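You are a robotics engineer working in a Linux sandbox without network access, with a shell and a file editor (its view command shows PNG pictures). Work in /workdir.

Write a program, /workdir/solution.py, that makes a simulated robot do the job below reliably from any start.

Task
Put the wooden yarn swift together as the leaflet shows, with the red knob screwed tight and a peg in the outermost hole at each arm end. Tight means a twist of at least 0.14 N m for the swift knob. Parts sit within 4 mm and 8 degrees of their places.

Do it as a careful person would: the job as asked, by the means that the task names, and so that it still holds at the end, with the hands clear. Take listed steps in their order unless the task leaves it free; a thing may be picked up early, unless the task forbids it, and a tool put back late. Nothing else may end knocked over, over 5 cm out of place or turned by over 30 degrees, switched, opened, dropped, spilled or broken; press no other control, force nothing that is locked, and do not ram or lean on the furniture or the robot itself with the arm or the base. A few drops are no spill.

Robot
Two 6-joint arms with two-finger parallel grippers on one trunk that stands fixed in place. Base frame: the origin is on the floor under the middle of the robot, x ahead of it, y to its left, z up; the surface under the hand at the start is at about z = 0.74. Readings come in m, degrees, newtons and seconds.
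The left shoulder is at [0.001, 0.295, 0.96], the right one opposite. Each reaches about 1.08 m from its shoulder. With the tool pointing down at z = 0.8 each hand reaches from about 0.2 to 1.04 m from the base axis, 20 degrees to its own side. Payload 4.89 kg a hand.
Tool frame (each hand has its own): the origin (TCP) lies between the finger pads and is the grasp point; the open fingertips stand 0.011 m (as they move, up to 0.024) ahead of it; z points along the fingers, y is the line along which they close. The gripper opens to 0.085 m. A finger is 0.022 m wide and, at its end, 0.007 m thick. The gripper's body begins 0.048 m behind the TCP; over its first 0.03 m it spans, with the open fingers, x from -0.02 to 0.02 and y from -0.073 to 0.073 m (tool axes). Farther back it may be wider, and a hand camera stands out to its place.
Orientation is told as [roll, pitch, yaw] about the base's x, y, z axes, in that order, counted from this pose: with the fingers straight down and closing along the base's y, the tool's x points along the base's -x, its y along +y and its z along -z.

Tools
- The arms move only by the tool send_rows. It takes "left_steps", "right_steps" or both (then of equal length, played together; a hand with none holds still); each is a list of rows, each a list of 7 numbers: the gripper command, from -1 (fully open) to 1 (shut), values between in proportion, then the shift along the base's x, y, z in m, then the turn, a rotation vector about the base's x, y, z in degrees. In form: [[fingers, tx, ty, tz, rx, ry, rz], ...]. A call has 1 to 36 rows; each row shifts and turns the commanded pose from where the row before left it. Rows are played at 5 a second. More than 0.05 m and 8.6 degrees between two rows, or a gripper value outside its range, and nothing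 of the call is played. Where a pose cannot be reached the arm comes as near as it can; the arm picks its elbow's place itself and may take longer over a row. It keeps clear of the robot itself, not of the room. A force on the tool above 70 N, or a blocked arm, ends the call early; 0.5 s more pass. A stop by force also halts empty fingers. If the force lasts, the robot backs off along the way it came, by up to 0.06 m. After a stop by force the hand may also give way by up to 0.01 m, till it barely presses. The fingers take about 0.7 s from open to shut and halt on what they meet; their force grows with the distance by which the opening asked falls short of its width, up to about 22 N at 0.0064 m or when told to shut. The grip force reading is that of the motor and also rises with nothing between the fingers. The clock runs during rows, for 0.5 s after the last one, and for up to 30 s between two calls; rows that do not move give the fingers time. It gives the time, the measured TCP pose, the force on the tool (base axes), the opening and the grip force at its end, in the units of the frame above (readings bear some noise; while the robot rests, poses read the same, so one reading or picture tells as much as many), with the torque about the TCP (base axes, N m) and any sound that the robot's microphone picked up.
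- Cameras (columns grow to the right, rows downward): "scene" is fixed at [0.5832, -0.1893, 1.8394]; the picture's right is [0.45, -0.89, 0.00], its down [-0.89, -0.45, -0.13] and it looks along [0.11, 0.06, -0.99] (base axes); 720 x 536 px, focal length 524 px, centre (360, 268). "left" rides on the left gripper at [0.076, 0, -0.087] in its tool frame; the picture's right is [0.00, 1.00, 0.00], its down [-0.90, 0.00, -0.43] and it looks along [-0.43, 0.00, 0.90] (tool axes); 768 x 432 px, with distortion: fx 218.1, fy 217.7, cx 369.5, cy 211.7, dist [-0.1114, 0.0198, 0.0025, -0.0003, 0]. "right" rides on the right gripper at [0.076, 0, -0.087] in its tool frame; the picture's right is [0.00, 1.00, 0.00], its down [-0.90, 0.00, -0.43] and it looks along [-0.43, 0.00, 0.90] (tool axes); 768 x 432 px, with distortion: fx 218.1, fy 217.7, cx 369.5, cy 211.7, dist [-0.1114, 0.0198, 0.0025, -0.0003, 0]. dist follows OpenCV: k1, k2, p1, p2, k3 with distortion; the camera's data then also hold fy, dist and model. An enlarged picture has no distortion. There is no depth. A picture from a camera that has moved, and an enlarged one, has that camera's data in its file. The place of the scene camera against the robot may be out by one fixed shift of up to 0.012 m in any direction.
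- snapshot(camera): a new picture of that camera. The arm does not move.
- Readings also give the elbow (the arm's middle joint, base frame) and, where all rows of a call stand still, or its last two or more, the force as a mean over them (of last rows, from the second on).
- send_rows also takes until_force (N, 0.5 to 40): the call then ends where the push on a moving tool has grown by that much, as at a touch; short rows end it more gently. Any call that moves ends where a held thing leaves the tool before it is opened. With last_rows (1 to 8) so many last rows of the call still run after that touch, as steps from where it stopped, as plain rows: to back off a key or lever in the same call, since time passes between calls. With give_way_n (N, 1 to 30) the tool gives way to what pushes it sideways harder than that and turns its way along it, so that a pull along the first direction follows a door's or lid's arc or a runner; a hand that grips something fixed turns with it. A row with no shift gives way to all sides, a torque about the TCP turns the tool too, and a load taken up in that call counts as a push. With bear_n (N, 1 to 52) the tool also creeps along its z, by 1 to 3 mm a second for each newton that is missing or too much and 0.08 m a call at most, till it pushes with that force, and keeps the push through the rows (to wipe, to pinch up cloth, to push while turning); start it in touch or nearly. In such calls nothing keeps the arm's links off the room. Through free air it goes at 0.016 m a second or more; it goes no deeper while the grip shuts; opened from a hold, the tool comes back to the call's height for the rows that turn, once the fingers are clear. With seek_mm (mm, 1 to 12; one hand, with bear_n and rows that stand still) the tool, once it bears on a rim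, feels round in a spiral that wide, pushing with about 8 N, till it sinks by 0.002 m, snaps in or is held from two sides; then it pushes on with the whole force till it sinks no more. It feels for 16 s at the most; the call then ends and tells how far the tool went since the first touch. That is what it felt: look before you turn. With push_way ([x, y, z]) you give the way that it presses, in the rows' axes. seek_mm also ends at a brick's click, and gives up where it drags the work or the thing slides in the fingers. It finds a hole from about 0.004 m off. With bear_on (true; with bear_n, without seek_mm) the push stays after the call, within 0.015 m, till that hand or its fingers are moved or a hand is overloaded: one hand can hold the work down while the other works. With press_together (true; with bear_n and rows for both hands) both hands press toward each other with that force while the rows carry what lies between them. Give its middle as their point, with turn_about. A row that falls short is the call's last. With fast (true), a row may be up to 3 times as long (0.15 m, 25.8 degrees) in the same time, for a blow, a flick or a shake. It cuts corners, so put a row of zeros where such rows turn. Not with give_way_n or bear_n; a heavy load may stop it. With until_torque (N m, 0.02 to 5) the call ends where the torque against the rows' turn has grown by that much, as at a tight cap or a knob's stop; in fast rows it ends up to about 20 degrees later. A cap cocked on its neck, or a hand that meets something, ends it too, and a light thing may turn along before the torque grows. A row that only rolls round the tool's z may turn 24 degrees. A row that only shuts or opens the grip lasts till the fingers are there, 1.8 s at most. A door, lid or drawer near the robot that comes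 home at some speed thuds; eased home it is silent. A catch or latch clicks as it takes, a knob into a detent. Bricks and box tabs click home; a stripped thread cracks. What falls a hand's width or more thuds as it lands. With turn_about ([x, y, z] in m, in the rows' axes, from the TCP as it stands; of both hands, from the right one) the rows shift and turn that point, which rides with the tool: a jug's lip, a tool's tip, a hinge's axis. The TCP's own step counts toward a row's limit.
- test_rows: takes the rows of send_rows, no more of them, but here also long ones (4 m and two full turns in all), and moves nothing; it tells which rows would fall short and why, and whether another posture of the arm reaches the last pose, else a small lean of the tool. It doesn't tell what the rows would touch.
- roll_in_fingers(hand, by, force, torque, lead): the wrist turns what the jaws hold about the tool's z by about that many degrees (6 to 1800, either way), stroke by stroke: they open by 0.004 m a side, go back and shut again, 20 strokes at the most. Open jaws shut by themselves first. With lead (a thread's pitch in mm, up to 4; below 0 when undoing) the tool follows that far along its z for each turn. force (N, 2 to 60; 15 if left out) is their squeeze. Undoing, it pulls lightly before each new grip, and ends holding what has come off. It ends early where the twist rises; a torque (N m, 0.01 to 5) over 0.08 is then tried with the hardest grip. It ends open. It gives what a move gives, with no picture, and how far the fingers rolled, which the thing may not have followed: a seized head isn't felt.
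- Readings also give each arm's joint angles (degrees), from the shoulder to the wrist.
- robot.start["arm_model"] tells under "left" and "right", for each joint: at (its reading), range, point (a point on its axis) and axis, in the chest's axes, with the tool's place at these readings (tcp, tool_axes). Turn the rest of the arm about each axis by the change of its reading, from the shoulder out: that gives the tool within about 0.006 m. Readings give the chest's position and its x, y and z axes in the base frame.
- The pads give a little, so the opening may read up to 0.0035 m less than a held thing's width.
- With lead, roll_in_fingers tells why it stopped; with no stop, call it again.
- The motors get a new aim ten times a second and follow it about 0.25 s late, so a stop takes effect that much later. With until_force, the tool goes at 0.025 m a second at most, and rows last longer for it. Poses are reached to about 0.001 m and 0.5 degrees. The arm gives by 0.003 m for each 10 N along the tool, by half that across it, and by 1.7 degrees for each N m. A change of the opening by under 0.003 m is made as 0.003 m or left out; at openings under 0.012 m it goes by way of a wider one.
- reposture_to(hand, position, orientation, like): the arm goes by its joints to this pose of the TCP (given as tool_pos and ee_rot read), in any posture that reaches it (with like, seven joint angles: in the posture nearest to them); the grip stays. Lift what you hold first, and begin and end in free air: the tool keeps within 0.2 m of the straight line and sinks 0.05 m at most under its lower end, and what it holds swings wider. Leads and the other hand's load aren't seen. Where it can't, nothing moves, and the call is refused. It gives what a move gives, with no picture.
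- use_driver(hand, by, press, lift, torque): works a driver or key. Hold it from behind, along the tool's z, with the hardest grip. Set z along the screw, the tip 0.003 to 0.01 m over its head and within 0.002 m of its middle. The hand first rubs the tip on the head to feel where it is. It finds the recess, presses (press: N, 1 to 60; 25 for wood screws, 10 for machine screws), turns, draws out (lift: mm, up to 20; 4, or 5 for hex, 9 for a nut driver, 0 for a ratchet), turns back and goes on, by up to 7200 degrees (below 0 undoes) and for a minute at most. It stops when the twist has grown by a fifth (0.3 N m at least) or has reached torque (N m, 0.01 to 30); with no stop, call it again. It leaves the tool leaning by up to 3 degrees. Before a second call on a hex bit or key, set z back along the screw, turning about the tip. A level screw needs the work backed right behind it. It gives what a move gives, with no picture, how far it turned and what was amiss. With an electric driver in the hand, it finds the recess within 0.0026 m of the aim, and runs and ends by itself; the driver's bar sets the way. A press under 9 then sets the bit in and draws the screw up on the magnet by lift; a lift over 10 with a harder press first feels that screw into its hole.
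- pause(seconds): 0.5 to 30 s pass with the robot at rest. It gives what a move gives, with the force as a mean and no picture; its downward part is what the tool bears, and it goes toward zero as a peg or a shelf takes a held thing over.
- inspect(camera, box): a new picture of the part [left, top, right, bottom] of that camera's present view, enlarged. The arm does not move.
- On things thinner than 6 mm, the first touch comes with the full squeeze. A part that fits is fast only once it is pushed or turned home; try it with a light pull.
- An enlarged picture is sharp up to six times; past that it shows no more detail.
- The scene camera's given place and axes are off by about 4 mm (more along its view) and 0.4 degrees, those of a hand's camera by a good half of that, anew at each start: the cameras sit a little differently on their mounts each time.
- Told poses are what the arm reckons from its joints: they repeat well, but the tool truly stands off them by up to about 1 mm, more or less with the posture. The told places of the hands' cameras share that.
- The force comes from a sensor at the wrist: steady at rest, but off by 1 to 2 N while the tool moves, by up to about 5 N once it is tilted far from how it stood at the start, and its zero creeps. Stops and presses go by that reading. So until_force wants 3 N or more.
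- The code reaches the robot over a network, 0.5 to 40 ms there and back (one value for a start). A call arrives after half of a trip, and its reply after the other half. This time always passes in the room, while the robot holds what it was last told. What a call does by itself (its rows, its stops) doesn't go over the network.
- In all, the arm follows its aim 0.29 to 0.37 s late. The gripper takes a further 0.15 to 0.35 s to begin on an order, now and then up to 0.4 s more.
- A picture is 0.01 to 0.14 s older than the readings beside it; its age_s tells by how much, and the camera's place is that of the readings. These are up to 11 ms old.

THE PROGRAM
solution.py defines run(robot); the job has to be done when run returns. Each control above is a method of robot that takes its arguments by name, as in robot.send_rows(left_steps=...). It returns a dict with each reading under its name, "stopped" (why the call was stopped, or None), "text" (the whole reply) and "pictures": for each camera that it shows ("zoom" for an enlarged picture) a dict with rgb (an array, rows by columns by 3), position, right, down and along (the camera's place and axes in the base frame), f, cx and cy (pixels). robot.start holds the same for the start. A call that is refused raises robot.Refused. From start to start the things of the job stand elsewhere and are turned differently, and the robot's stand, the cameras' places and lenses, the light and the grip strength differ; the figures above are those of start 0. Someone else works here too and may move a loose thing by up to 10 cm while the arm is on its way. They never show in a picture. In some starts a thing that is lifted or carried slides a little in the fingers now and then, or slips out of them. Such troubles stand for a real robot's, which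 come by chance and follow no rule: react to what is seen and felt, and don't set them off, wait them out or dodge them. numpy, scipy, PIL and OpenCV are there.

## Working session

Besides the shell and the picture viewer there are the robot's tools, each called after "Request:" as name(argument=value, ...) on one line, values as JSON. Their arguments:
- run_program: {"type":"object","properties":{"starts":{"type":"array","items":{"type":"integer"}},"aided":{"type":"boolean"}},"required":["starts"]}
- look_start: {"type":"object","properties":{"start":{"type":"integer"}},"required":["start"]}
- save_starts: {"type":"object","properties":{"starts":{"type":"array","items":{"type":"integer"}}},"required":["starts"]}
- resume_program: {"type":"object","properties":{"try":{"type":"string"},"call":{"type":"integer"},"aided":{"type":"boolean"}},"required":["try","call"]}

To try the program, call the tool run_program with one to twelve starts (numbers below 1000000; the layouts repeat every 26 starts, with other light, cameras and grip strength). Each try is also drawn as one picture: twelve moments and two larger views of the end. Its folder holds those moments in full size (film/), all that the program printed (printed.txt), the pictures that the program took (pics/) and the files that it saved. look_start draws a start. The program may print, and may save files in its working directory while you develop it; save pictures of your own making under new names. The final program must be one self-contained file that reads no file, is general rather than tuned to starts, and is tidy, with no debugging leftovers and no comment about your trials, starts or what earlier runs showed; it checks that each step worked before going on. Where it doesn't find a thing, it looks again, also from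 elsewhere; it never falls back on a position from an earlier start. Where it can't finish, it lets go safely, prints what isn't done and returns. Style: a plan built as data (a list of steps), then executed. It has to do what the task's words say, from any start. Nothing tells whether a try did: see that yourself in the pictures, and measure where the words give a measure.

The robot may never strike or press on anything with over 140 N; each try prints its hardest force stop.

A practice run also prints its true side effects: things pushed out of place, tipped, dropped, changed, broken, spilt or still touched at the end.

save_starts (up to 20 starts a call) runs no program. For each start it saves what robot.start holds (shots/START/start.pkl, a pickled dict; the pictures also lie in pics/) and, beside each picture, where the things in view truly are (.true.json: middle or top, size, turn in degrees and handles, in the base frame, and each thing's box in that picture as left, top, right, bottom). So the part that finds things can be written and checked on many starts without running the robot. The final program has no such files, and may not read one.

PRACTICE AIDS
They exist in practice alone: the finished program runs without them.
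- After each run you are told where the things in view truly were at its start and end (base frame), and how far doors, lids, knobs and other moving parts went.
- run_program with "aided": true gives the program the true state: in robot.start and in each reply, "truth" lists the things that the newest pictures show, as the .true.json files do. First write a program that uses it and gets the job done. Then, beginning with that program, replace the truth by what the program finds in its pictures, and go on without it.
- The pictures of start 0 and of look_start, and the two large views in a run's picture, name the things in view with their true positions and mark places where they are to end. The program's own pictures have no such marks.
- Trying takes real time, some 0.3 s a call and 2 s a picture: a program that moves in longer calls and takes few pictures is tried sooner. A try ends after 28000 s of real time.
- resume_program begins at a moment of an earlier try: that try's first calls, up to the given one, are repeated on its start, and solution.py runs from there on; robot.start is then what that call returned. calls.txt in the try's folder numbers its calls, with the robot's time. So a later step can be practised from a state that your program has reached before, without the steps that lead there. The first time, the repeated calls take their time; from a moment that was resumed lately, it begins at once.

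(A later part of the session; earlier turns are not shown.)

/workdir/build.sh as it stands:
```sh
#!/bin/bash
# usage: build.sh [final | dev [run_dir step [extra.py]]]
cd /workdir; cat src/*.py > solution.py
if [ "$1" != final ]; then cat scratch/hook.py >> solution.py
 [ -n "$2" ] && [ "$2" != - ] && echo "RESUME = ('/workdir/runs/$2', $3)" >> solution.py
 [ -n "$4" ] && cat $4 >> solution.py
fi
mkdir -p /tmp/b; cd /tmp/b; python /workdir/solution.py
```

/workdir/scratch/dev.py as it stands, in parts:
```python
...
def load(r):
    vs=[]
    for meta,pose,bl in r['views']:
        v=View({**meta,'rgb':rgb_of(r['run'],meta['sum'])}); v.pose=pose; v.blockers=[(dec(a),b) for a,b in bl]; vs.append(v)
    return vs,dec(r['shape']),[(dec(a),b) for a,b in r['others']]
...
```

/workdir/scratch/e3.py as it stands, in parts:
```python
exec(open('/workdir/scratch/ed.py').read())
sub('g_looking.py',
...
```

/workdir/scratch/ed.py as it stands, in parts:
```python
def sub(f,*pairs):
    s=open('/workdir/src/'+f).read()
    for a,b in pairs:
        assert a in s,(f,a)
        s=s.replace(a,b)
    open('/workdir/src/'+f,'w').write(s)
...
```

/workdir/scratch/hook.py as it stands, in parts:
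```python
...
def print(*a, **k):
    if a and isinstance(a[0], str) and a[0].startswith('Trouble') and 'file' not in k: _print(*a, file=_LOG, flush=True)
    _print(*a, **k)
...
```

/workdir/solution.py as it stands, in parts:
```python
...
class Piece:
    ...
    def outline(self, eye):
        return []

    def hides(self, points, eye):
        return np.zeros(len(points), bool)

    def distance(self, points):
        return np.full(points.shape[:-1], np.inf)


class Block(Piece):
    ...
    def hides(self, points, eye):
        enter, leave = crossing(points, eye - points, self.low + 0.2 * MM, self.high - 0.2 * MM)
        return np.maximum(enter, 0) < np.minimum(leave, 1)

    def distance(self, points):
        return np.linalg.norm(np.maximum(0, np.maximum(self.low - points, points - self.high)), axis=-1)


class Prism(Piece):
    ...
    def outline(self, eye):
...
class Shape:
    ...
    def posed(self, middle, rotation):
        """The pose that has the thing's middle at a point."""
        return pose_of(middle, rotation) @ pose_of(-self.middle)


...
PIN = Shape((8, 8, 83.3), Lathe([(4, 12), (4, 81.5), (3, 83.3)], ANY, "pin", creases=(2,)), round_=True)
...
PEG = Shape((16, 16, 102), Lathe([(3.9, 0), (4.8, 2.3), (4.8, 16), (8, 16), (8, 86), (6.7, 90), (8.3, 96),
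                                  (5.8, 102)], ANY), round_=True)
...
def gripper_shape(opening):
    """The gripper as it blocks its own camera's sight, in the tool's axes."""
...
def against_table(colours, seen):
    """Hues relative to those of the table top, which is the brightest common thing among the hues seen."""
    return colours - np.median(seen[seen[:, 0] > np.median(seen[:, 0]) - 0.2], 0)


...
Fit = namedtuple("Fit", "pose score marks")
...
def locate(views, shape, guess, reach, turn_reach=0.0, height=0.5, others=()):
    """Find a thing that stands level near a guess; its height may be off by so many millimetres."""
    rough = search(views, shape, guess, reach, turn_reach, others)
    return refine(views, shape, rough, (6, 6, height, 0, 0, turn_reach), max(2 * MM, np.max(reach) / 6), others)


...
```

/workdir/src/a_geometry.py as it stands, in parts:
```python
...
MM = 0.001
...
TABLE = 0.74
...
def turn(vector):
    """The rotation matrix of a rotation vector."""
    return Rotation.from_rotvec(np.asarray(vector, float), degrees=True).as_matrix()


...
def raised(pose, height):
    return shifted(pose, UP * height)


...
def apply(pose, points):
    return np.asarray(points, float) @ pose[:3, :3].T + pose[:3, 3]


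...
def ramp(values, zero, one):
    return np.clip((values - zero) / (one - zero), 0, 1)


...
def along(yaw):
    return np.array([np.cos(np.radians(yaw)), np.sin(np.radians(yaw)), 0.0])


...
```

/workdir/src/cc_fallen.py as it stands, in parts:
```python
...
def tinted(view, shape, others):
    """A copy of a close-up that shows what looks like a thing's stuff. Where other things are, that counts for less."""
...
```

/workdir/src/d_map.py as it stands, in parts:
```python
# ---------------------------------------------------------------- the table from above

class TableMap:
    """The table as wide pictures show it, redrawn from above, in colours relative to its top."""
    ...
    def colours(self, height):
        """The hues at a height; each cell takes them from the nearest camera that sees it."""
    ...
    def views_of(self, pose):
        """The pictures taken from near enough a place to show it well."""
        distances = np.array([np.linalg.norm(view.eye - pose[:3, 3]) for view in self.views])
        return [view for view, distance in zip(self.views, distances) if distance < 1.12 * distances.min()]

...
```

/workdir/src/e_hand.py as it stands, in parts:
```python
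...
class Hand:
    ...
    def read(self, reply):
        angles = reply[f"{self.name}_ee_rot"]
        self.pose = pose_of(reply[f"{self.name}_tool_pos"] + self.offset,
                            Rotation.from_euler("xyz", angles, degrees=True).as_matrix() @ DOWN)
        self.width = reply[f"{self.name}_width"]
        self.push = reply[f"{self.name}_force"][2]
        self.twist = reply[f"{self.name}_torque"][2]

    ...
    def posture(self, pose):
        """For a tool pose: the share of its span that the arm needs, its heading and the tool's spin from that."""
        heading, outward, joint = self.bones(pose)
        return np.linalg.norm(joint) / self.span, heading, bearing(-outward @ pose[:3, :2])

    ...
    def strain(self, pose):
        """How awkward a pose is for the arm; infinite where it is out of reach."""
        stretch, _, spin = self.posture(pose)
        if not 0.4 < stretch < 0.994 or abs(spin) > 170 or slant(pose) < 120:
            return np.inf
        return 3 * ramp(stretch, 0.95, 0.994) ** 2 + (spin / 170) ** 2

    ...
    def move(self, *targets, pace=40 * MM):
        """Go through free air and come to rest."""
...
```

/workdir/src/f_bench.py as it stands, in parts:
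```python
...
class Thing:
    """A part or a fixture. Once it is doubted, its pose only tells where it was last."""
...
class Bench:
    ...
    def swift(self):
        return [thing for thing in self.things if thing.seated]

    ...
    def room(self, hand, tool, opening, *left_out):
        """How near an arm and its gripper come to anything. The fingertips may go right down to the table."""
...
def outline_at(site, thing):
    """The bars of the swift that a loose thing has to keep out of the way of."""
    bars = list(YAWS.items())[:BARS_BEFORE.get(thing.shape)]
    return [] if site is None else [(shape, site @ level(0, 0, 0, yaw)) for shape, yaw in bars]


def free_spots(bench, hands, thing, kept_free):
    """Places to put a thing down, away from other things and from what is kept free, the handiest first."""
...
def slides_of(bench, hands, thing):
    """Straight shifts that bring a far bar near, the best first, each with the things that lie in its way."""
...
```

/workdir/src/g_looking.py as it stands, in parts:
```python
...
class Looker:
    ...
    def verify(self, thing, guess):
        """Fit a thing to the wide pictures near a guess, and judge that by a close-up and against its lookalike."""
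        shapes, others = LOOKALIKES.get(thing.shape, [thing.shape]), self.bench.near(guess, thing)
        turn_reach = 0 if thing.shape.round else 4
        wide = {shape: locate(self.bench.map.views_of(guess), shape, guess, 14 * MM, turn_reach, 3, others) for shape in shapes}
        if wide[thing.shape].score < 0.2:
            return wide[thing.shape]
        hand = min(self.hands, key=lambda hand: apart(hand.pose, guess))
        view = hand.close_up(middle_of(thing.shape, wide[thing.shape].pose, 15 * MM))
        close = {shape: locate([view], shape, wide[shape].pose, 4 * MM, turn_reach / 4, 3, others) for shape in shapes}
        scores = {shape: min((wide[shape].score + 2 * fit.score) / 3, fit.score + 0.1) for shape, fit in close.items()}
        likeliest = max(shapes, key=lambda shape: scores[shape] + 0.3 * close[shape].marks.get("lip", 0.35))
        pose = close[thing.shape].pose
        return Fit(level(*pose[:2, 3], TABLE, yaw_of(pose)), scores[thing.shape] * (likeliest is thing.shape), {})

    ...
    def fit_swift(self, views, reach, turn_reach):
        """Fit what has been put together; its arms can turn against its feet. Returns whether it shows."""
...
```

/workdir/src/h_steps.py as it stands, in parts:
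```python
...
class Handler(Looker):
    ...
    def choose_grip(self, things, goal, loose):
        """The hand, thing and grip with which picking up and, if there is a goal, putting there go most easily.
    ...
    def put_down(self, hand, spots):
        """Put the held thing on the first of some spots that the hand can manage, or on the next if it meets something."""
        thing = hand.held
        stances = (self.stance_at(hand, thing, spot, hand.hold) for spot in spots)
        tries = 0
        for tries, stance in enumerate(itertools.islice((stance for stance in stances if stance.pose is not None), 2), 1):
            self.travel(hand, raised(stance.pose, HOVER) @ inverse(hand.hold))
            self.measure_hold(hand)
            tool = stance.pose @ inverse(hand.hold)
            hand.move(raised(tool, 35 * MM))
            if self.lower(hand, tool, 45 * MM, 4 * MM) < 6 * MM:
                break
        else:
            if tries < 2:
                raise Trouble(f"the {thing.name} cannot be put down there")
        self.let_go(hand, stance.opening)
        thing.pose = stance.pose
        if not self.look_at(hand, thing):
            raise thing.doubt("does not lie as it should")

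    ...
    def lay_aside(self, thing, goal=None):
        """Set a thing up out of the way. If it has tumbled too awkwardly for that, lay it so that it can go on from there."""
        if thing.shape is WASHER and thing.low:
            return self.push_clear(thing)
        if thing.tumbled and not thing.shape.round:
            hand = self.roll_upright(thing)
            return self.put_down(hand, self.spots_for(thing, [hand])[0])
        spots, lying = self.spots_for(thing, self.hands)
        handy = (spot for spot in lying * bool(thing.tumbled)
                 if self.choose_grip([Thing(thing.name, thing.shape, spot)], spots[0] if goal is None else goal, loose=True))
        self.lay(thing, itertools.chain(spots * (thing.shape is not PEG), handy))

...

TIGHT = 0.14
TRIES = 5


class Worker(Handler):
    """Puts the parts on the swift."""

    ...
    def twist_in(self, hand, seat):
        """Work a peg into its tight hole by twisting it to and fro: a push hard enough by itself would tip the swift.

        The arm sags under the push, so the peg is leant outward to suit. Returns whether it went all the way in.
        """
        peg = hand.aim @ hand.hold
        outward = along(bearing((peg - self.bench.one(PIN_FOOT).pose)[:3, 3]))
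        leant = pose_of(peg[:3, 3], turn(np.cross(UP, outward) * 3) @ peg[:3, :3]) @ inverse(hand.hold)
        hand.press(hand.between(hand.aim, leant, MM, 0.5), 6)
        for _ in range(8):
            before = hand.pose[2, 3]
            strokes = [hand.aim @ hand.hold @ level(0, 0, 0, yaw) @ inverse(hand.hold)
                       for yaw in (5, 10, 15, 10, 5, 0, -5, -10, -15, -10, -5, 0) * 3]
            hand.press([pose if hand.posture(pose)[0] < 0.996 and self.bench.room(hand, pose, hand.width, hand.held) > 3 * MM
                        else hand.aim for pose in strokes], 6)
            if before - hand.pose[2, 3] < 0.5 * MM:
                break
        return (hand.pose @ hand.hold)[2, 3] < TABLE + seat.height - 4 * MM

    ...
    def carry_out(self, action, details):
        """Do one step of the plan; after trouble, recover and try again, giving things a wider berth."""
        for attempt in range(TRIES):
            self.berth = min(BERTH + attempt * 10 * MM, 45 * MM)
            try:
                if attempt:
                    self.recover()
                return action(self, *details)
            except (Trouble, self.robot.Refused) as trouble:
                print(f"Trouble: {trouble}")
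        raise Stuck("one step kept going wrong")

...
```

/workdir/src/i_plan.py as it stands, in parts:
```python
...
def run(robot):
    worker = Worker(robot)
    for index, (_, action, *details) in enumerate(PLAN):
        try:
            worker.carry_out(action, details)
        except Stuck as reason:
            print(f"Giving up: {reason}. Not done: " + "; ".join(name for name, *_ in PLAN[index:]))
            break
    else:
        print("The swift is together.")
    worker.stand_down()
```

```bash
cd /workdir && cat src/cc_fallen.py; sed -n 275,297p src/h_steps.py
```

```text
# ---------------------------------------------------------------- things that have fallen

def tinted(view, shape, others):
    """A copy of a close-up that shows what looks like a thing's stuff. Where other things are, that counts for less."""
    pixels = np.moveaxis(np.mgrid[:view.size[1]:4, :view.size[0]:4][::-1], 0, -1) + 1.5
    rays = np.insert((pixels - view.centre) / view.focal, 2, 1, axis=-1).reshape(-1, 3) @ view.pose[:3, :3].T
    bare = view.shows(view.eye + rays * (TABLE - view.eye[2]) / rays[:, 2:], others)
    colours = hues(view.sample(pixels, 1.5)).reshape(-1, 3)
    tint = likeness(shape, against_table(colours, colours[bare] if bare.any() else colours)) * (0.4 + 0.6 * bare)
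    other = copy.copy(view)
    other.rgb = cv2.resize(np.dstack([tint.reshape(pixels.shape[:2])] * 3).astype(np.float32), tuple(view.size))
    other.smoothed = {}
    return other


def swarm(views, shape, guess, reach):
    """Match a thing's outline to tinted pictures with ever narrower swarms of poses, shifted and turned every way."""
    random, sights = np.random.default_rng(0), outlines(views, shape, guess, 80)
    free = np.array([1, 1, 1, 1, 1, not shape.round])
    levers = np.sqrt(np.sum(shape.size ** 2) - shape.size ** 2) / 2
    steps = random.uniform(-1, 1, (3000, 6)) * ([reach] * 3 + [25] * 3) * free
    for width in np.geomspace(7, 1.5, 10) * MM:
        scores = np.zeros(len(steps))
        for view, edges, normals, pixel in sights:
            points = (edges.points - shape.middle) @ turn(-steps[:, 3:]) + shape.middle + steps[:, None, :3]
            inner, outer = either_side(view, apply(guess, points), normals, width / pixel)
            scores += (inner - outer)[..., 0] @ (group_weights(edges) * ~np.isin(edges.groups, ("hole", "sockets")))
        best = steps[np.argsort(-scores)[:40]]
        steps = np.repeat(best, 15, 0) + random.normal(size=(600, 6)) * 0.6 * width * [1, 1, 1, *np.degrees(1 / levers)] * free
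    return Fit(shape.posed(apply(guess, shape.middle + best[0, :3]), guess[:3, :3] @ turn(best[0, 3:])), scores.max(), {})


def attitudes(shape, yaw):
    """Rough ways in which a fallen thing may lie."""
    if not shape.round:
        return [turn(UP * yaw) @ turn((roll, 0, 0)) for roll in range(0, 360, 90)]
    tilts = {PEG: (0, 90), WASHER: (0, 50), SPACER: (0, 45, 90), KNOB: (0, 45, 90, 135, 180)}[shape]
    return [turn(UP * way) @ turn((0, tilt, 0)) for tilt in tilts for way in range(0, 360, 45 if tilt % 180 else 360)]


def trued(shape, pose, others):
    """A fitted pose made level if it is nearly so, and set on the table or on the top that it nearly touches."""
    axis, tilt = pose[:3, 2], slant(pose)
    if shape in (SPACER, WASHER) and tilt > 90:
        axis, tilt = -axis, 180 - tilt
    if tilt < 3:
        rotation = turn(UP * yaw_of(pose))
    else:
        rotation = turn(UP * bearing(axis)) @ turn((0, tilt, 0)) if shape.round else pose[:3, :3]
    pose = shape.posed(apply(pose, shape.middle), rotation)
    floors = [TABLE] + [place[2, 3] + other.height for other, place in others]
    gap = min((apply(pose, shape.hull())[:, 2].min() - floor for floor in floors), key=abs)
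    return raised(pose, -gap) if abs(gap) < 2 * MM else pose


def densest(tints, shape, guess, reach):
    """The point near a guess where tinted pictures agree best that a small thing's stuff is."""
    steps = np.arange(-reach, reach, 5 * MM)
    points = np.array(list(itertools.product(steps + guess[0], steps + guess[1], TABLE + np.arange(2, 80, 6) * MM)))
    votes = [view.sample(view.project(points), shape.size[0] / 4 / view.pixel_size(guess))[:, 0] * view.shows(points)
             for view in tints]
    return points[np.argmax(np.sum(np.sqrt(votes), 0))]


def locate_fallen(views, shape, guess, reach, others):
    """Find a thing that may lie any way round, and on other things, in close-ups from several sides."""
    def polished(pose):
        for play in (4 * MM, 2 * MM):
            pose, score, marks = refine(views, shape, pose, (5, 5, 5, 15, 15, 0 if shape.round else 5), play, others)
        core = apply(pose, shape.middle + (0.35 * shape.size[0], 0, 0))
        sunk = apply(pose, shape.hull())[:, 2].min() < TABLE - 6 * MM
        buried = any(other.distance(place, core) == 0 for other, place in others)
        shown = np.mean([len(view.edges(shape, pose, others)[1]) / len(shape.outline(pose, view.eye).points) for view in views])
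        return Fit(pose, 0.0 if sunk or buried else score * ramp(shown, 0.15, 0.5), marks)

    def merit(fit):
        return fit.score + 0.04 * (slant(fit.pose) < 20)

    tints, middle = [tinted(view, shape, others) for view in views], np.array([*apply(guess, shape.middle)[:2], TABLE + 30 * MM])
    if shape.round:
        middle, reach = densest(tints, shape, middle, reach), shape.size.max() / 2
    rough = [swarm(tints, shape, shape.posed(middle, attitude), min(reach, 40 * MM)) for attitude in attitudes(shape, yaw_of(guess))]
    starts = [fit for fit in rough[:1] + sorted(rough[1:], key=lambda fit: -fit.score)[:5] if fit.score > 0.1]
    best = max((polished(start.pose) for start in starts), key=merit, default=Fit(guess, 0.0, {}))
    middle, rotation = apply(best.pose, shape.middle), best.pose[:3, :3]
    rolled = [np.eye(3)] if shape.round else [rotation @ turn((roll, 0, 0)) for roll in (90, 180, 270)]
    best = max([best] + [polished(shape.posed(middle, other)) for other in rolled], key=merit)
    return best._replace(pose=trued(shape, best.pose, others))
    def way_to(self, thing):
        """How to grip a part that stands on the swift."""
        way = self.choose_grip([thing], None, loose=False)
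        if not way:
            raise thing.doubt("cannot be gripped where it stands")
        return way

    def look_past_load(self, hand, tool, target):
        """Go near a tool pose, to where the camera sees a target point past the held thing."""
        marks = target + np.vstack([ring(9 * MM)[0][::4] * 9 * MM, UP * -8 * MM])
        ahead = along(bearing(-tool[:3, 0]))
        for forward, sideways in ((0, 0), (45, 0), (0, 45), (0, -45), (45, 45), (45, -45), (25, 0), (-30, 55), (-30, -55)):
            pose = shifted(tool, (ahead * forward + np.cross(UP, ahead) * sideways) * MM)
            eye = (pose @ hand.camera)[:3, 3]
            hidden = gripper_shape(hand.width).hides(pose, marks, eye) | hand.held.shape.hides(pose @ hand.hold, marks, eye)
            if not hidden.any() and np.isfinite(hand.strain(pose)) and self.room_on_way(hand, [pose]) > 8 * MM:
                return self.travel(hand, pose)
        self.travel(hand, tool)

    def sight_hole(self, hand, seat):
        """Fit the end of an arm, which may sag or rise, to a close-up. Returns the picture and the place of the hole."""
        arm, mouth = self.bench.one(seat.on), raised(self.place_of(seat), seat.entry)
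        view = hand.close_up(middle_of(WASHER, mouth, 30 * MM))
```

```bash
cd /workdir && awk 'length>120{print FILENAME":"FNR":"$0}' src/*.py
```

```text
src/cc_fallen.py:31:        steps = np.repeat(best, 15, 0) + random.normal(size=(600, 6)) * 0.6 * width * [1, 1, 1, *np.degrees(1 / levers)] * free
src/cc_fallen.py:32:    return Fit(shape.posed(apply(guess, shape.middle + best[0, :3]), guess[:3, :3] @ turn(best[0, 3:])), scores.max(), {})
src/cc_fallen.py:75:        shown = np.mean([len(view.edges(shape, pose, others)[1]) / len(shape.outline(pose, view.eye).points) for view in views])
src/cc_fallen.py:81:    tints, middle = [tinted(view, shape, others) for view in views], np.array([*apply(guess, shape.middle)[:2], TABLE + 30 * MM])
src/cc_fallen.py:84:    rough = [swarm(tints, shape, shape.posed(middle, attitude), min(reach, 40 * MM)) for attitude in attitudes(shape, yaw_of(guess))]
src/d_map.py:22:            merged[distance < nearest] = against_table(colours, colours[distance < 1.25 * distance.min()])[distance < nearest]
src/e_hand.py:47:        """For a tool pose: the arm's heading, the axis of the wrist's middle joint, and the way to the forearm's end."""
src/e_hand.py:147:        return [centre @ level(0, 0, 0, -yaw) @ inverse(centre) @ self.aim for yaw in np.arange(0, angle + step / 2, step)]
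src/f_bench.py:132:    for at, way, lean in itertools.product({PEG: (70, 50, 30, 85)}.get(shape, [height]), (0, 180), (0, 20, -20, 35, -35, -45, -55)):
src/f_bench.py:313:                found.append((10 * length + ramp(far, 0, 0.025) + crowding + 2 * len(blockers), along(way) * length, blockers))
src/g_looking.py:95:        wide = {shape: locate(self.bench.map.views_of(guess), shape, guess, 14 * MM, turn_reach, 3, others) for shape in shapes}
src/g_looking.py:147:        guesses = sorted(patches + [thing.pose], key=lambda guess: apart(guess, thing.pose) + 0.12 * (guess is thing.pose))
src/g_looking.py:153:            thing.pose, thing.racked = best.pose, thing.racked and np.linalg.norm((best.pose - thing.pose)[:3, 3]) < 4 * MM
src/g_looking.py:195:                if not (self.fit_swift(views, 12 * MM, 4) or self.fit_swift(views, 0.11, 30)) and bench.swift() == [foot]:
src/g_looking.py:252:            """Sliding along the line of sight hardly shows, so a pose off the expected one has to fit clearly better."""
src/h_steps.py:76:        """Feel the held thing down toward a tool pose, going on after a mere catch. Returns how far above that it rests."""
src/h_steps.py:85:        """Put the held thing on the first of some spots that the hand can manage, or on the next if it meets something."""
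src/h_steps.py:89:        for tries, stance in enumerate(itertools.islice((stance for stance in stances if stance.pose is not None), 2), 1):
src/h_steps.py:151:        spots = free_spots(self.bench, hands, thing, outline_at(self.site, thing)) or free_spots(self.bench, hands, thing, [])
src/h_steps.py:153:            ways = [(shape.size[0], turn(UP * yaw) @ turn((0, 90, 0))) for yaw in range(0, 360, 30) if shape is not WASHER]
src/h_steps.py:159:        """Set a thing up out of the way. If it has tumbled too awkwardly for that, lay it so that it can go on from there."""
src/h_steps.py:167:                 if self.choose_grip([Thing(thing.name, thing.shape, spot)], spots[0] if goal is None else goal, loose=True))
src/h_steps.py:176:        for (shift, blockers), (hand, press, stance) in itertools.product(slides_of(self.bench, self.hands, thing), ways):
src/h_steps.py:178:            if all(np.isfinite(hand.strain(pose)) and self.bench.room(hand, pose, press.width, thing, *blockers) > 6 * MM
src/h_steps.py:286:        for forward, sideways in ((0, 0), (45, 0), (0, 45), (0, -45), (45, 45), (45, -45), (25, 0), (-30, 55), (-30, -55)):
src/h_steps.py:289:            hidden = gripper_shape(hand.width).hides(pose, marks, eye) | hand.held.shape.hides(pose @ hand.hold, marks, eye)
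src/h_steps.py:295:        """Fit the end of an arm, which may sag or rise, to a close-up. Returns the picture and the place of the hole."""
src/h_steps.py:386:            hand.press([pose if hand.posture(pose)[0] < 0.996 and self.bench.room(hand, pose, hand.width, hand.held) > 3 * MM
src/h_steps.py:397:                hand.move(raised(hand.aim, max(0.0, TABLE + PIN.height + 15 * MM - (hand.aim @ hand.hold)[2, 3])), pace=6 * MM)
src/i_plan.py:14:OUTER_HOLES = [Seat(PEG, arm, out * MM, 0, 51 * MM, 16 * MM, 0.0) for arm in (LOWER_ARM, UPPER_ARM) for out in (190, -190)]
```

```bash
cd /workdir && cp -r src backups/src_059 && cat > /tmp/e.py <<'E'
exec(open('/workdir/scratch/ed.py').read())
sub('cc_fallen.py',
('''        steps = np.repeat(best, 15, 0) + random.normal(size=(600, 6)) * 0.6 * width * [1, 1, 1, *np.degrees(1 / levers)] * free
    return Fit(shape.posed(apply(guess, shape.middle + best[0, :3]), guess[:3, :3] @ turn(best[0, 3:])), scores.max(), {})
''','''        scatter = 0.6 * width * free * [1, 1, 1, *np.degrees(1 / levers)]
        steps = np.repeat(best, 15, 0) + random.normal(size=(600, 6)) * scatter
    pose = shape.posed(apply(guess, shape.middle + best[0, :3]), guess[:3, :3] @ turn(best[0, 3:]))
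    return Fit(pose, scores.max(), {})
'''),
('''len(shape.outline(pose, view.eye).points) for view in views])''','''len(shape.outline(pose, view.eye).points)
                         for view in views])'''),
('''    tints, middle = [tinted(view, shape, others) for view in views], np.array(''','''    tints = [tinted(view, shape, others) for view in views]
    middle = np.array('''),
('''min(reach, 40 * MM)) for attitude in''','''min(reach, 40 * MM))
             for attitude in'''))
sub('d_map.py',('''            merged[distance < nearest] = against_table(colours, colours[distance < 1.25 * distance.min()])[distance < nearest]
''','''            colours = against_table(colours, colours[distance < 1.25 * distance.min()])
            merged[distance < nearest] = colours[distance < nearest]
'''),("# ---------------------------------------------------------------- the table from above","\n\n# ---------------------------------------------------------------- the table from above"))
sub('e_hand.py',("the axis of the wrist's middle joint, and the way to the forearm's end.","the axis of the middle wrist joint, and where the forearm ends."),
('''@ self.aim for yaw in np.arange(0, angle''','''@ self.aim
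                for yaw in np.arange(0, angle'''))
sub('f_bench.py',('''    for at, way, lean in itertools.product({PEG: (70, 50, 30, 85)}.get(shape, [height]), (0, 180), (0, 20, -20, 35, -35, -45, -55)):''',
'''    heights = (70, 50, 30, 85) if shape is PEG else [height]
    for at, way, lean in itertools.product(heights, (0, 180), (0, 20, -20, 35, -35, -45, -55)):'''),
('''                found.append((10 * length + ramp(far, 0, 0.025) + crowding + 2 * len(blockers), along(way) * length, blockers))''',
'''                cost = 10 * length + ramp(far, 0, 0.025) + crowding + 2 * len(blockers)
                found.append((cost, along(way) * length, blockers))'''))
sub('g_looking.py',
('''        turn_reach = 0 if thing.shape.round else 4
        wide = {shape: locate(self.bench.map.views_of(guess), shape,''','''        views, turn_reach = self.bench.map.views_of(guess), 0 if thing.shape.round else 4
        wide = {shape: locate(views, shape,'''),
('''sorted(patches + [thing.pose], key=lambda guess''','''sorted(patches + [thing.pose],
                         key=lambda guess'''),
('''            thing.pose, thing.racked = best.pose, thing.racked and np.linalg.norm((best.pose - thing.pose)[:3, 3]) < 4 * MM
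''','''            thing.racked = thing.racked and np.linalg.norm((best.pose - thing.pose)[:3, 3]) < 4 * MM
            thing.pose = best.pose
'''),
('''                if not (self.fit_swift(views, 12 * MM, 4) or self.fit_swift(views, 0.11, 30)) and bench.swift() == [foot]:
''','''                found = self.fit_swift(views, 12 * MM, 4) or self.fit_swift(views, 0.11, 30)
                if not found and bench.swift() == [foot]:
'''),
("Sliding along the line of sight hardly shows, so a pose off the expected one has to fit clearly better.","A slide along the line of sight hardly shows, so an unexpected pose has to fit clearly better."))
sub('h_steps.py',
("Feel the held thing down toward a tool pose, going on after a mere catch. Returns how far above that it rests.","Feel the held thing down toward a tool pose, past any mere catch. Returns how far above that it rests."),
('''        """Put the held thing on the first of some spots that the hand can manage, or on the next if it meets something."""''',
'''        """Put the held thing on the first of some spots that the hand can manage, or the next if it meets something.

        If it comes to rest too high at both, it hangs lower in the fingers than was seen, and is on the table.
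        """'''),
('''        tries = 0
        for tries, stance in enumerate(itertools.islice((stance for stance in stances if stance.pose is not None), 2), 1):''',
'''        stances, tries = itertools.islice((stance for stance in stances if stance.pose is not None), 2), 0
        for tries, stance in enumerate(stances, 1):'''),
('''outline_at(self.site, thing)) or free_spots(self.bench, hands, thing, [])''','''outline_at(self.site, thing))
        spots = spots or free_spots(self.bench, hands, thing, [])'''),
('''turn((0, 90, 0))) for yaw in range(0, 360, 30) if''','''turn((0, 90, 0)))
                    for yaw in range(0, 360, 30) if'''),
("Set a thing up out of the way. If it has tumbled too awkwardly for that, lay it so that it can go on from there.","Set a thing up out of the way or, if it has tumbled too awkwardly, lay it so that it can be gripped."),
('''        handy = (spot for spot in lying * bool(thing.tumbled)
                 if self.choose_grip([Thing(thing.name, thing.shape, spot)], spots[0] if goal is None else goal, loose=True))''',
'''        goal = next(iter(spots), None) if goal is None else goal
        handy = (spot for spot in lying * bool(thing.tumbled)
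                 if self.choose_grip([Thing(thing.name, thing.shape, spot)], goal, loose=True))'''),
('''        for (shift, blockers), (hand, press, stance) in itertools.product(slides_of(self.bench, self.hands, thing), ways):''',
'''        slides = slides_of(self.bench, self.hands, thing)
        for (shift, blockers), (hand, press, stance) in itertools.product(slides, ways):'''),
('''            if all(np.isfinite(hand.strain(pose)) and self.bench.room(hand, pose, press.width, thing, *blockers) > 6 * MM
                   for pose in path):''','''            if all(np.isfinite(hand.strain(pose))
                   and self.bench.room(hand, pose, press.width, thing, *blockers) > 6 * MM for pose in path):'''),
('''        for forward, sideways in ((0, 0), (45, 0), (0, 45), (0, -45), (45, 45), (45, -45), (25, 0), (-30, 55), (-30, -55)):''',
'''        for forward, sideways in SIDESTEPS:'''),
('''TRIES = 5
''','''TRIES = 5

# How far forward and sideways a hand may step, in millimetres, to see past its load.
SIDESTEPS = [(0, 0), (45, 0), (0, 45), (0, -45), (45, 45), (45, -45), (25, 0), (-30, 55), (-30, -55)]
'''),
('''TIGHT = 0.14
''','''# The twist in N m at which the knob is tight, and how often a step is tried.
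TIGHT = 0.14
'''),
('''            hidden = gripper_shape(hand.width).hides(pose, marks, eye) | hand.held.shape.hides(pose @ hand.hold, marks, eye)
''','''            hidden = gripper_shape(hand.width).hides(pose, marks, eye)
            hidden |= hand.held.shape.hides(pose @ hand.hold, marks, eye)
'''),
("Fit the end of an arm, which may sag or rise, to a close-up. Returns the picture and the place of the hole.","Fit the end of an arm, which may sag or rise, to a close-up. Returns the picture and the hole's place."),
('''            hand.press([pose if hand.posture(pose)[0] < 0.996 and self.bench.room(hand, pose, hand.width, hand.held) > 3 * MM
                        else hand.aim for pose in strokes], 6)''','''            hand.press([pose if is_free(pose) else hand.aim for pose in strokes], 6)'''),
('''        peg = hand.aim @ hand.hold
        outward =''','''        def is_free(pose):
            return hand.posture(pose)[0] < 0.996 and self.bench.room(hand, pose, hand.width, hand.held) > 3 * MM

        peg = hand.aim @ hand.hold
        outward ='''),
('''                hand.move(raised(hand.aim, max(0.0, TABLE + PIN.height + 15 * MM - (hand.aim @ hand.hold)[2, 3])), pace=6 * MM)
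''','''                lift = TABLE + PIN.height + 15 * MM - (hand.aim @ hand.hold)[2, 3]
                hand.move(raised(hand.aim, max(0.0, lift)), pace=6 * MM)
'''),
('''            except (Trouble, self.robot.Refused) as trouble:''','''            except (Trouble, ValueError, self.robot.Refused) as trouble:'''))
sub('i_plan.py',('''16 * MM, 0.0) for arm in''','''16 * MM, 0.0)
               for arm in'''),('''        except Stuck as reason:''','''        except Exception as reason:'''))
E
python /tmp/e.py; python - <<'E'
import glob,re
for f in sorted(glob.glob('/workdir/src/*.py')):
    s=open(f).read().strip('\n')+'\n'
    if not f.endswith('a_geometry.py'): s='\n\n'+s
    open(f,'w').write(s)
E
./build.sh final; awk 'length>120{print FILENAME":"FNR":"$0}' src/*.py; grep -c '' solution.py; python - <<'E'
import re
s=open('/workdir/solution.py').read(); print(len(re.findall(r'\n\n\n\n',s)), re.findall(r'[^\n]\n\n# ---.*',s))
E
tail -50 solution.py
```

```text
2283
0 []
            if self.twist_in(hand, seat):
                return self.leave_peg(hand, tool, stance, 2.8 * MM)
            hand.move(raised(tool, seat.entry + 14 * MM), pace=4 * MM)
        raise Trouble("the peg does not go into its hole")


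# ---------------------------------------------------------------- the plan

# A part's seat: the part that carries it, how far out on that, how it is turned against it, the height of its
# underside over the table, how far it travels from entering to sitting, and how deep its notch has to mesh.
Seat = namedtuple("Seat", "shape on out yaw height entry notch")


def on_pin(shape, height, on=PIN_FOOT, yaw=0, notch=0):
    return Seat(shape, on, 0.0, yaw, height * MM, PIN.height - (height + notch) * MM, notch * MM)


OUTER_HOLES = [Seat(PEG, arm, out * MM, 0, 51 * MM, 16 * MM, 0.0)
               for arm in (LOWER_ARM, UPPER_ARM) for out in (190, -190)]

PLAN = [
    ("find the parts", Worker.find_parts),
    ("check the cameras", Worker.check_cameras),
    ("see where the parts lie now", Worker.find_parts),
    ("gather the parts", Worker.gather),
    ("make room", Worker.make_room),
    ("set out the foot with the pin", Worker.set_foot),
    ("lay the cross foot over it", Worker.put_on, on_pin(CROSS_FOOT, 0, yaw=90, notch=12)),
    ("put on the spacer", Worker.put_on, on_pin(SPACER, 24)),
    ("put on the first washer", Worker.put_on, on_pin(WASHER, 46)),
    ("put on the lower arm", Worker.put_on, on_pin(LOWER_ARM, 49, yaw=45)),
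    ("lay the upper arm over it", Worker.put_on, on_pin(UPPER_ARM, 49, on=LOWER_ARM, yaw=90, notch=9)),
    ("put on the second washer", Worker.put_on, on_pin(WASHER, 67)),
    ("set the knob on the pin", Worker.start_knob, on_pin(KNOB, 70.5)),
    ("screw the knob tight", Worker.tighten, on_pin(KNOB, 70.5)),
    *((f"put in the {nth} peg", Worker.put_peg, OUTER_HOLES) for nth in ("first", "second", "third", "fourth")),
]


def run(robot):
    worker = Worker(robot)
    for index, (_, action, *details) in enumerate(PLAN):
        try:
            worker.carry_out(action, details)
        except Exception as reason:
            print(f"Giving up: {reason}. Not done: " + "; ".join(name for name, *_ in PLAN[index:]))
            break
    else:
        print("The swift is together.")
    worker.stand_down()
```

```bash
cd /workdir && ./build.sh dev && rm -rf backups/src_060 && cp -r src backups/src_060
```

```text
(no output)
```

Request:
run_program(starts=[63,64,65,66,67,68,69,70,71,72,73,74])

```text
start 63: the program ran to its end; ended at 908 s after 339 calls; force stops 0; side effects: none; picture: runs/060_start63/film.png
truly, at the start (base frame, m): 
truly, at the end (base frame, m): swift foot with axle middle [0.758, -0.08, 0.781], turned -93.0 degrees; swift cross foot middle [0.758, -0.08, 0.752], turned 178.0 degrees; swift hub middle [0.757, -0.08, 0.775], turned 120.0 degrees; swift arm middle [0.758, -0.081, 0.798], turned -47.0 degrees; swift arm middle [0.758, -0.08, 0.798], turned 42.0 degrees; yarn peg middle [0.899, 0.048, 0.843], turned -8.0 degrees; yarn peg middle [0.618, -0.209, 0.842], turned -18.0 degrees; yarn peg middle [0.887, -0.221, 0.842], turned -25.0 degrees; yarn peg middle [0.629, 0.059, 0.843], turned -40.0 degrees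; brass washer middle [0.757, -0.08, 0.787], turned -72.0 degrees; brass washer middle [0.758, -0.081, 0.808], turned -73.0 degrees; swift knob middle [0.758, -0.08, 0.824], turned -59.0 degrees
   WRENCH 0.20
== end 18 (call 334, t 897.6, real 1924)

start 64: the program ran to its end; ended at 1047 s after 372 calls; force stops 0; side effects: none; picture: runs/060_start64/film.png
truly, at the start (base frame, m): 
truly, at the end (base frame, m): swift foot with axle middle [0.775, 0.042, 0.781], turned 144.0 degrees; swift cross foot middle [0.775, 0.042, 0.752], turned 55.0 degrees; swift hub middle [0.776, 0.042, 0.775], turned 109.0 degrees; swift arm middle [0.775, 0.043, 0.798], turned -177.0 degrees; swift arm middle [0.775, 0.043, 0.798], turned 93.0 degrees; yarn peg middle [0.965, 0.054, 0.843], turned -27.0 degrees; yarn peg middle [0.586, 0.032, 0.842], turned -132.0 degrees; yarn peg middle [0.787, -0.147, 0.842], turned -16.0 degrees; yarn peg middle [0.764, 0.234, 0.842], turned -57.0 degrees; brass washer middle [0.776, 0.043, 0.787], turned -42.0 degrees; brass washer middle [0.775, 0.043, 0.808], turned -62.0 degrees; swift knob middle [0.775, 0.042, 0.824], turned 156.0 degrees
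   WRENCH 0.22
== end 18 (call 367, t 1035.2, real 2057)

start 65: the program ran to its end; ended at 977 s after 353 calls; force stops 0; side effects: none; picture: runs/060_start65/film.png
truly, at the start (base frame, m): 
truly, at the end (base frame, m): swift foot with axle middle [0.715, -0.147, 0.781], turned 45.0 degrees; swift cross foot middle [0.715, -0.147, 0.752], turned -45.0 degrees; swift hub middle [0.715, -0.147, 0.775], turned -101.0 degrees; swift arm middle [0.715, -0.146, 0.798], turned -90.0 degrees; swift arm middle [0.715, -0.147, 0.798], turned -180.0 degrees; yarn peg middle [0.906, -0.146, 0.842], turned -31.0 degrees; yarn peg middle [0.525, -0.147, 0.842], turned -18.0 degrees; yarn peg middle [0.716, 0.044, 0.843], turned 0.0 degrees; yarn peg middle [0.715, -0.337, 0.843], turned -50.0 degrees; brass washer middle [0.715, -0.147, 0.787], turned -75.0 degrees; brass washer middle [0.715, -0.147, 0.808], turned -74.0 degrees; swift knob middle [0.715, -0.147, 0.824], turned 100.0 degrees
Trouble: the pin foot slipped out of the fingers
== RECOVER call 75 t 158.6
   SEEK110 PIN_FOOT guess [ 815.  -202.5] -> [ 817.3 -201.8  740. ] yaw 134.5 sl 0.0 tilt 0 score 0.93 5s
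   WRENCH 0.20
== end 18 (call 348, t 968.0, real 1935)

start 66: the program ran to its end; ended at 1127 s after 429 calls; force stops 0; side effects: none; picture: runs/060_start66/film.png
truly, at the start (base frame, m): 
truly, at the end (base frame, m): swift foot with axle middle [0.704, 0.088, 0.781], turned -136.0 degrees; swift cross foot middle [0.705, 0.088, 0.752], turned 134.0 degrees; swift hub middle [0.704, 0.087, 0.775], turned 17.0 degrees; swift arm middle [0.705, 0.088, 0.798], turned -91.0 degrees; swift arm middle [0.705, 0.088, 0.798], turned -1.0 degrees; yarn peg middle [0.895, 0.083, 0.842], turned -1.0 degrees; yarn peg middle [0.515, 0.092, 0.842], turned 8.0 degrees; yarn peg middle [0.71, 0.278, 0.842], turned 7.0 degrees; yarn peg middle [0.7, -0.102, 0.842], turned -41.0 degrees; brass washer middle [0.704, 0.087, 0.808], turned -66.0 degrees; swift knob middle [0.704, 0.088, 0.824], turned -5.0 degrees
Trouble: the lower arm slipped out of the fingers
== RECOVER call 57 t 114.6
   SEEK103 LOWER_ARM guess [610.  80.] -> [609.8  84.9 740. ] yaw 96.5 sl 0.0 tilt 0 score 0.95 5s
Trouble: the upper arm slipped out of the fingers
== RECOVER call 210 t 432.7
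   SEEK181 UPPER_ARM guess [ 617.5 -287.5] -> [ 617.  -290.3  740. ] yaw 104.5 sl 0.0 tilt 0 score 0.97 5s
Trouble: the upper arm slipped out of the fingers
== RECOVER call 235 t 486.5
   SEEK190 UPPER_ARM guess [ 655. -205.] -> [ 642.  -187.5  740. ] yaw 125.8 sl 0.0 tilt 0 score 0.98 6s
   WRENCH 0.23
== end 18 (call 424, t 1117.1, real 2149)

start 67: the program ran to its end; ended at 877 s after 314 calls; force stops 0; side effects: none; picture: runs/060_start67/film.png
truly, at the start (base frame, m): 
truly, at the end (base frame, m): swift foot with axle middle [0.784, -0.072, 0.781], turned 105.0 degrees; swift cross foot middle [0.784, -0.072, 0.752], turned 16.0 degrees; swift hub middle [0.784, -0.072, 0.775], turned -31.0 degrees; swift arm middle [0.784, -0.072, 0.798], turned -30.0 degrees; swift arm middle [0.784, -0.072, 0.798], turned 60.0 degrees; yarn peg middle [0.949, -0.167, 0.842], turned -31.0 degrees; yarn peg middle [0.619, 0.024, 0.843], turned 0.0 degrees; yarn peg middle [0.879, 0.092, 0.843], turned -10.0 degrees; yarn peg middle [0.689, -0.237, 0.842], turned -51.0 degrees; brass washer middle [0.784, -0.072, 0.787], turned -75.0 degrees; brass washer middle [0.784, -0.072, 0.808], turned -75.0 degrees; swift knob middle [0.784, -0.072, 0.824], turned -132.0 degrees
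   WRENCH 0.19
== end 18 (call 309, t 867.8, real 1844)

start 68: the program ran to its end; ended at 942 s after 343 calls; force stops 0; side effects: none; picture: runs/060_start68/film.png
truly, at the start (base frame, m): 
truly, at the end (base frame, m): swift foot with axle middle [0.763, -0.09, 0.781], turned 97.0 degrees; swift cross foot middle [0.763, -0.089, 0.752], turned 7.0 degrees; swift hub middle [0.763, -0.089, 0.775], turned 43.0 degrees; swift arm middle [0.762, -0.089, 0.798], turned -38.0 degrees; swift arm middle [0.762, -0.09, 0.798], turned 52.0 degrees; yarn peg middle [0.913, -0.206, 0.842], turned -162.0 degrees; yarn peg middle [0.612, 0.027, 0.842], turned -133.0 degrees; yarn peg middle [0.879, 0.061, 0.842], turned -10.0 degrees; yarn peg middle [0.646, -0.24, 0.842], turned -88.0 degrees; brass washer middle [0.763, -0.089, 0.787], turned -72.0 degrees; brass washer middle [0.763, -0.09, 0.808], turned -75.0 degrees; swift knob middle [0.763, -0.09, 0.824], turned -55.0 degrees
   WRENCH 0.20
== end 18 (call 338, t 932.1, real 2001)

start 69: the program ran to its end; ended at 966 s after 355 calls; force stops 0; side effects: none; picture: runs/060_start69/film.png
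truly, at the start (base frame, m): 
truly, at the end (base frame, m): swift foot with axle middle [0.749, -0.09, 0.781], turned 112.0 degrees; swift cross foot middle [0.749, -0.09, 0.752], turned -158.0 degrees; swift hub middle [0.749, -0.09, 0.775], turned -116.0 degrees; swift arm middle [0.749, -0.09, 0.798], turned 157.0 degrees; swift arm middle [0.749, -0.09, 0.798], turned 67.0 degrees; yarn peg middle [0.925, -0.163, 0.842], turned -38.0 degrees; yarn peg middle [0.573, -0.017, 0.842], turned 12.0 degrees; yarn peg middle [0.822, 0.085, 0.842], turned -17.0 degrees; yarn peg middle [0.676, -0.266, 0.842], turned -70.0 degrees; brass washer middle [0.75, -0.09, 0.787], turned -77.0 degrees; brass washer middle [0.749, -0.09, 0.808], turned -77.0 degrees; swift knob middle [0.749, -0.09, 0.824], turned 151.0 degrees; peg block middle [0.779, -0.604, 0.751], turned -106.0 degrees
Trouble: the cross foot did not slide along
== RECOVER call 60 t 118.9
   WRENCH 0.22
== end 18 (call 350, t 956.0, real 2011)

start 70: the program ran to its end; ended at 997 s after 364 calls; force stops 0; side effects: none; picture: runs/060_start70/film.png
truly, at the start (base frame, m): 
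truly, at the end (base frame, m): swift foot with axle middle [0.771, -0.012, 0.781], turned -53.0 degrees; swift cross foot middle [0.771, -0.012, 0.752], turned -142.0 degrees; swift hub middle [0.771, -0.012, 0.775], turned 67.0 degrees; swift arm middle [0.77, -0.012, 0.798], turned 173.0 degrees; swift arm middle [0.771, -0.012, 0.798], turned 83.0 degrees; yarn peg middle [0.959, -0.036, 0.843], turned -7.0 degrees; yarn peg middle [0.581, 0.012, 0.842], turned 2.0 degrees; yarn peg middle [0.796, 0.177, 0.843], turned 2.0 degrees; yarn peg middle [0.746, -0.2, 0.842], turned -69.0 degrees; brass washer middle [0.771, -0.012, 0.787], turned -82.0 degrees; brass washer middle [0.771, -0.012, 0.808], turned -73.0 degrees; swift knob middle [0.771, -0.012, 0.824], turned -96.0 degrees
Trouble: the lower arm slipped out of the fingers
== RECOVER call 161 t 348.0
   SEEK136 LOWER_ARM guess [622.5 167.5] -> [620. 167. 740.] yaw 82.4 sl 0.0 tilt 0 score 0.95 6s
   WRENCH 0.24
== end 18 (call 359, t 986.9, real 1945)

start 71: the program ran to its end; ended at 948 s after 345 calls; force stops 0; side effects: none; picture: runs/060_start71/film.png
truly, at the start (base frame, m): 
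truly, at the end (base frame, m): swift foot with axle middle [0.747, -0.086, 0.781], turned 134.0 degrees; swift cross foot middle [0.747, -0.086, 0.752], turned -136.0 degrees; swift hub middle [0.746, -0.085, 0.775], turned -24.0 degrees; swift arm middle [0.747, -0.085, 0.798], turned 0.0 degrees; swift arm middle [0.746, -0.086, 0.798], turned 90.0 degrees; yarn peg middle [0.937, -0.086, 0.842], turned -33.0 degrees; yarn peg middle [0.556, -0.085, 0.842], turned -10.0 degrees; yarn peg middle [0.748, 0.104, 0.842], turned 0.0 degrees; yarn peg middle [0.745, -0.276, 0.842], turned -79.0 degrees; brass washer middle [0.746, -0.086, 0.787], turned -76.0 degrees; brass washer middle [0.747, -0.086, 0.808], turned -75.0 degrees; swift knob middle [0.747, -0.086, 0.824], turned 0.0 degrees
   WRENCH 0.21
== end 18 (call 340, t 939.1, real 1933)

start 72: the program ran to its end; ended at 990 s after 381 calls; force stops 0; side effects: none; picture: runs/060_start72/film.png
truly, at the start (base frame, m): 
truly, at the end (base frame, m): swift foot with axle middle [0.785, -0.036, 0.781], turned 135.0 degrees; swift cross foot middle [0.785, -0.036, 0.752], turned -135.0 degrees; swift hub middle [0.785, -0.036, 0.775], turned -104.0 degrees; swift arm middle [0.785, -0.036, 0.798], turned -180.0 degrees; swift arm middle [0.785, -0.036, 0.798], turned 90.0 degrees; yarn peg middle [0.975, -0.035, 0.843], turned -39.0 degrees; yarn peg middle [0.595, -0.037, 0.842], turned -10.0 degrees; yarn peg middle [0.785, 0.154, 0.842], turned -12.0 degrees; yarn peg middle [0.786, -0.226, 0.842], turned -50.0 degrees; brass washer middle [0.785, -0.036, 0.787], turned -74.0 degrees; brass washer middle [0.786, -0.036, 0.808], turned -80.0 degrees; swift knob middle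 [0.785, -0.036, 0.824], turned 4.0 degrees
Trouble: the pin foot slipped out of the fingers
== RECOVER call 66 t 127.6
   SEEK105 PIN_FOOT guess [ 797.5 -102.5] -> [ 799.2 -103.3  740. ] yaw 157.9 sl 0.0 tilt 0 score 0.82 5s
Trouble: the pin foot slipped out of the fingers
== RECOVER call 98 t 193.6
   SEEK125 PIN_FOOT guess [792.5 -35. ] -> [793.5 -36.8 740. ] yaw 139.3 sl 0.0 tilt 0 score 0.86 5s
   WRENCH 0.19
== end 18 (call 376, t 980.9, real 1911)

start 73: the program ran to its end; ended at 896 s after 330 calls; force stops 0; side effects: none; picture: runs/060_start73/film.png
truly, at the start (base frame, m): 
truly, at the end (base frame, m): swift foot with axle middle [0.786, -0.027, 0.781], turned 133.0 degrees; swift cross foot middle [0.786, -0.027, 0.752], turned -136.0 degrees; swift hub middle [0.785, -0.027, 0.775], turned -123.0 degrees; swift arm middle [0.786, -0.027, 0.798], turned 179.0 degrees; swift arm middle [0.786, -0.027, 0.798], turned 89.0 degrees; yarn peg middle [0.976, -0.029, 0.842], turned -41.0 degrees; yarn peg middle [0.596, -0.025, 0.842], turned 0.0 degrees; yarn peg middle [0.788, 0.162, 0.843], turned -16.0 degrees; yarn peg middle [0.784, -0.217, 0.842], turned -64.0 degrees; brass washer middle [0.785, -0.027, 0.787], turned -76.0 degrees; brass washer middle [0.786, -0.027, 0.808], turned -75.0 degrees; swift knob middle [0.786, -0.027, 0.824], turned 61.0 degrees
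   WRENCH 0.22
== end 18 (call 325, t 886.9, real 1874)

start 74: the program ran to its end; ended at 1010 s after 374 calls; force stops 0; side effects: none; picture: runs/060_start74/film.png
truly, at the start (base frame, m): 
truly, at the end (base frame, m): swift foot with axle middle [0.739, -0.087, 0.781], turned -81.0 degrees; swift cross foot middle [0.739, -0.087, 0.752], turned -172.0 degrees; swift hub middle [0.739, -0.087, 0.775], turned 126.0 degrees; swift arm middle [0.739, -0.087, 0.798], turned -49.0 degrees; swift arm middle [0.739, -0.087, 0.798], turned 41.0 degrees; yarn peg middle [0.882, 0.038, 0.842], turned -22.0 degrees; yarn peg middle [0.597, -0.212, 0.842], turned -19.0 degrees; yarn peg middle [0.864, -0.23, 0.843], turned -29.0 degrees; yarn peg middle [0.614, 0.056, 0.843], turned -40.0 degrees; brass washer middle [0.739, -0.087, 0.787], turned -71.0 degrees; brass washer middle [0.739, -0.087, 0.808], turned -83.0 degrees; swift knob middle [0.739, -0.087, 0.824], turned 60.0 degrees
Trouble: the pin foot slipped out of the fingers
== RECOVER call 75 t 153.1
   SEEK116 PIN_FOOT guess [ 782.5 -125. ] -> [ 781.  -122.6  740. ] yaw 86.8 sl 0.0 tilt 0 score 0.95 5s
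   WRENCH 0.19
== end 18 (call 369, t 999.0, real 2031)
```

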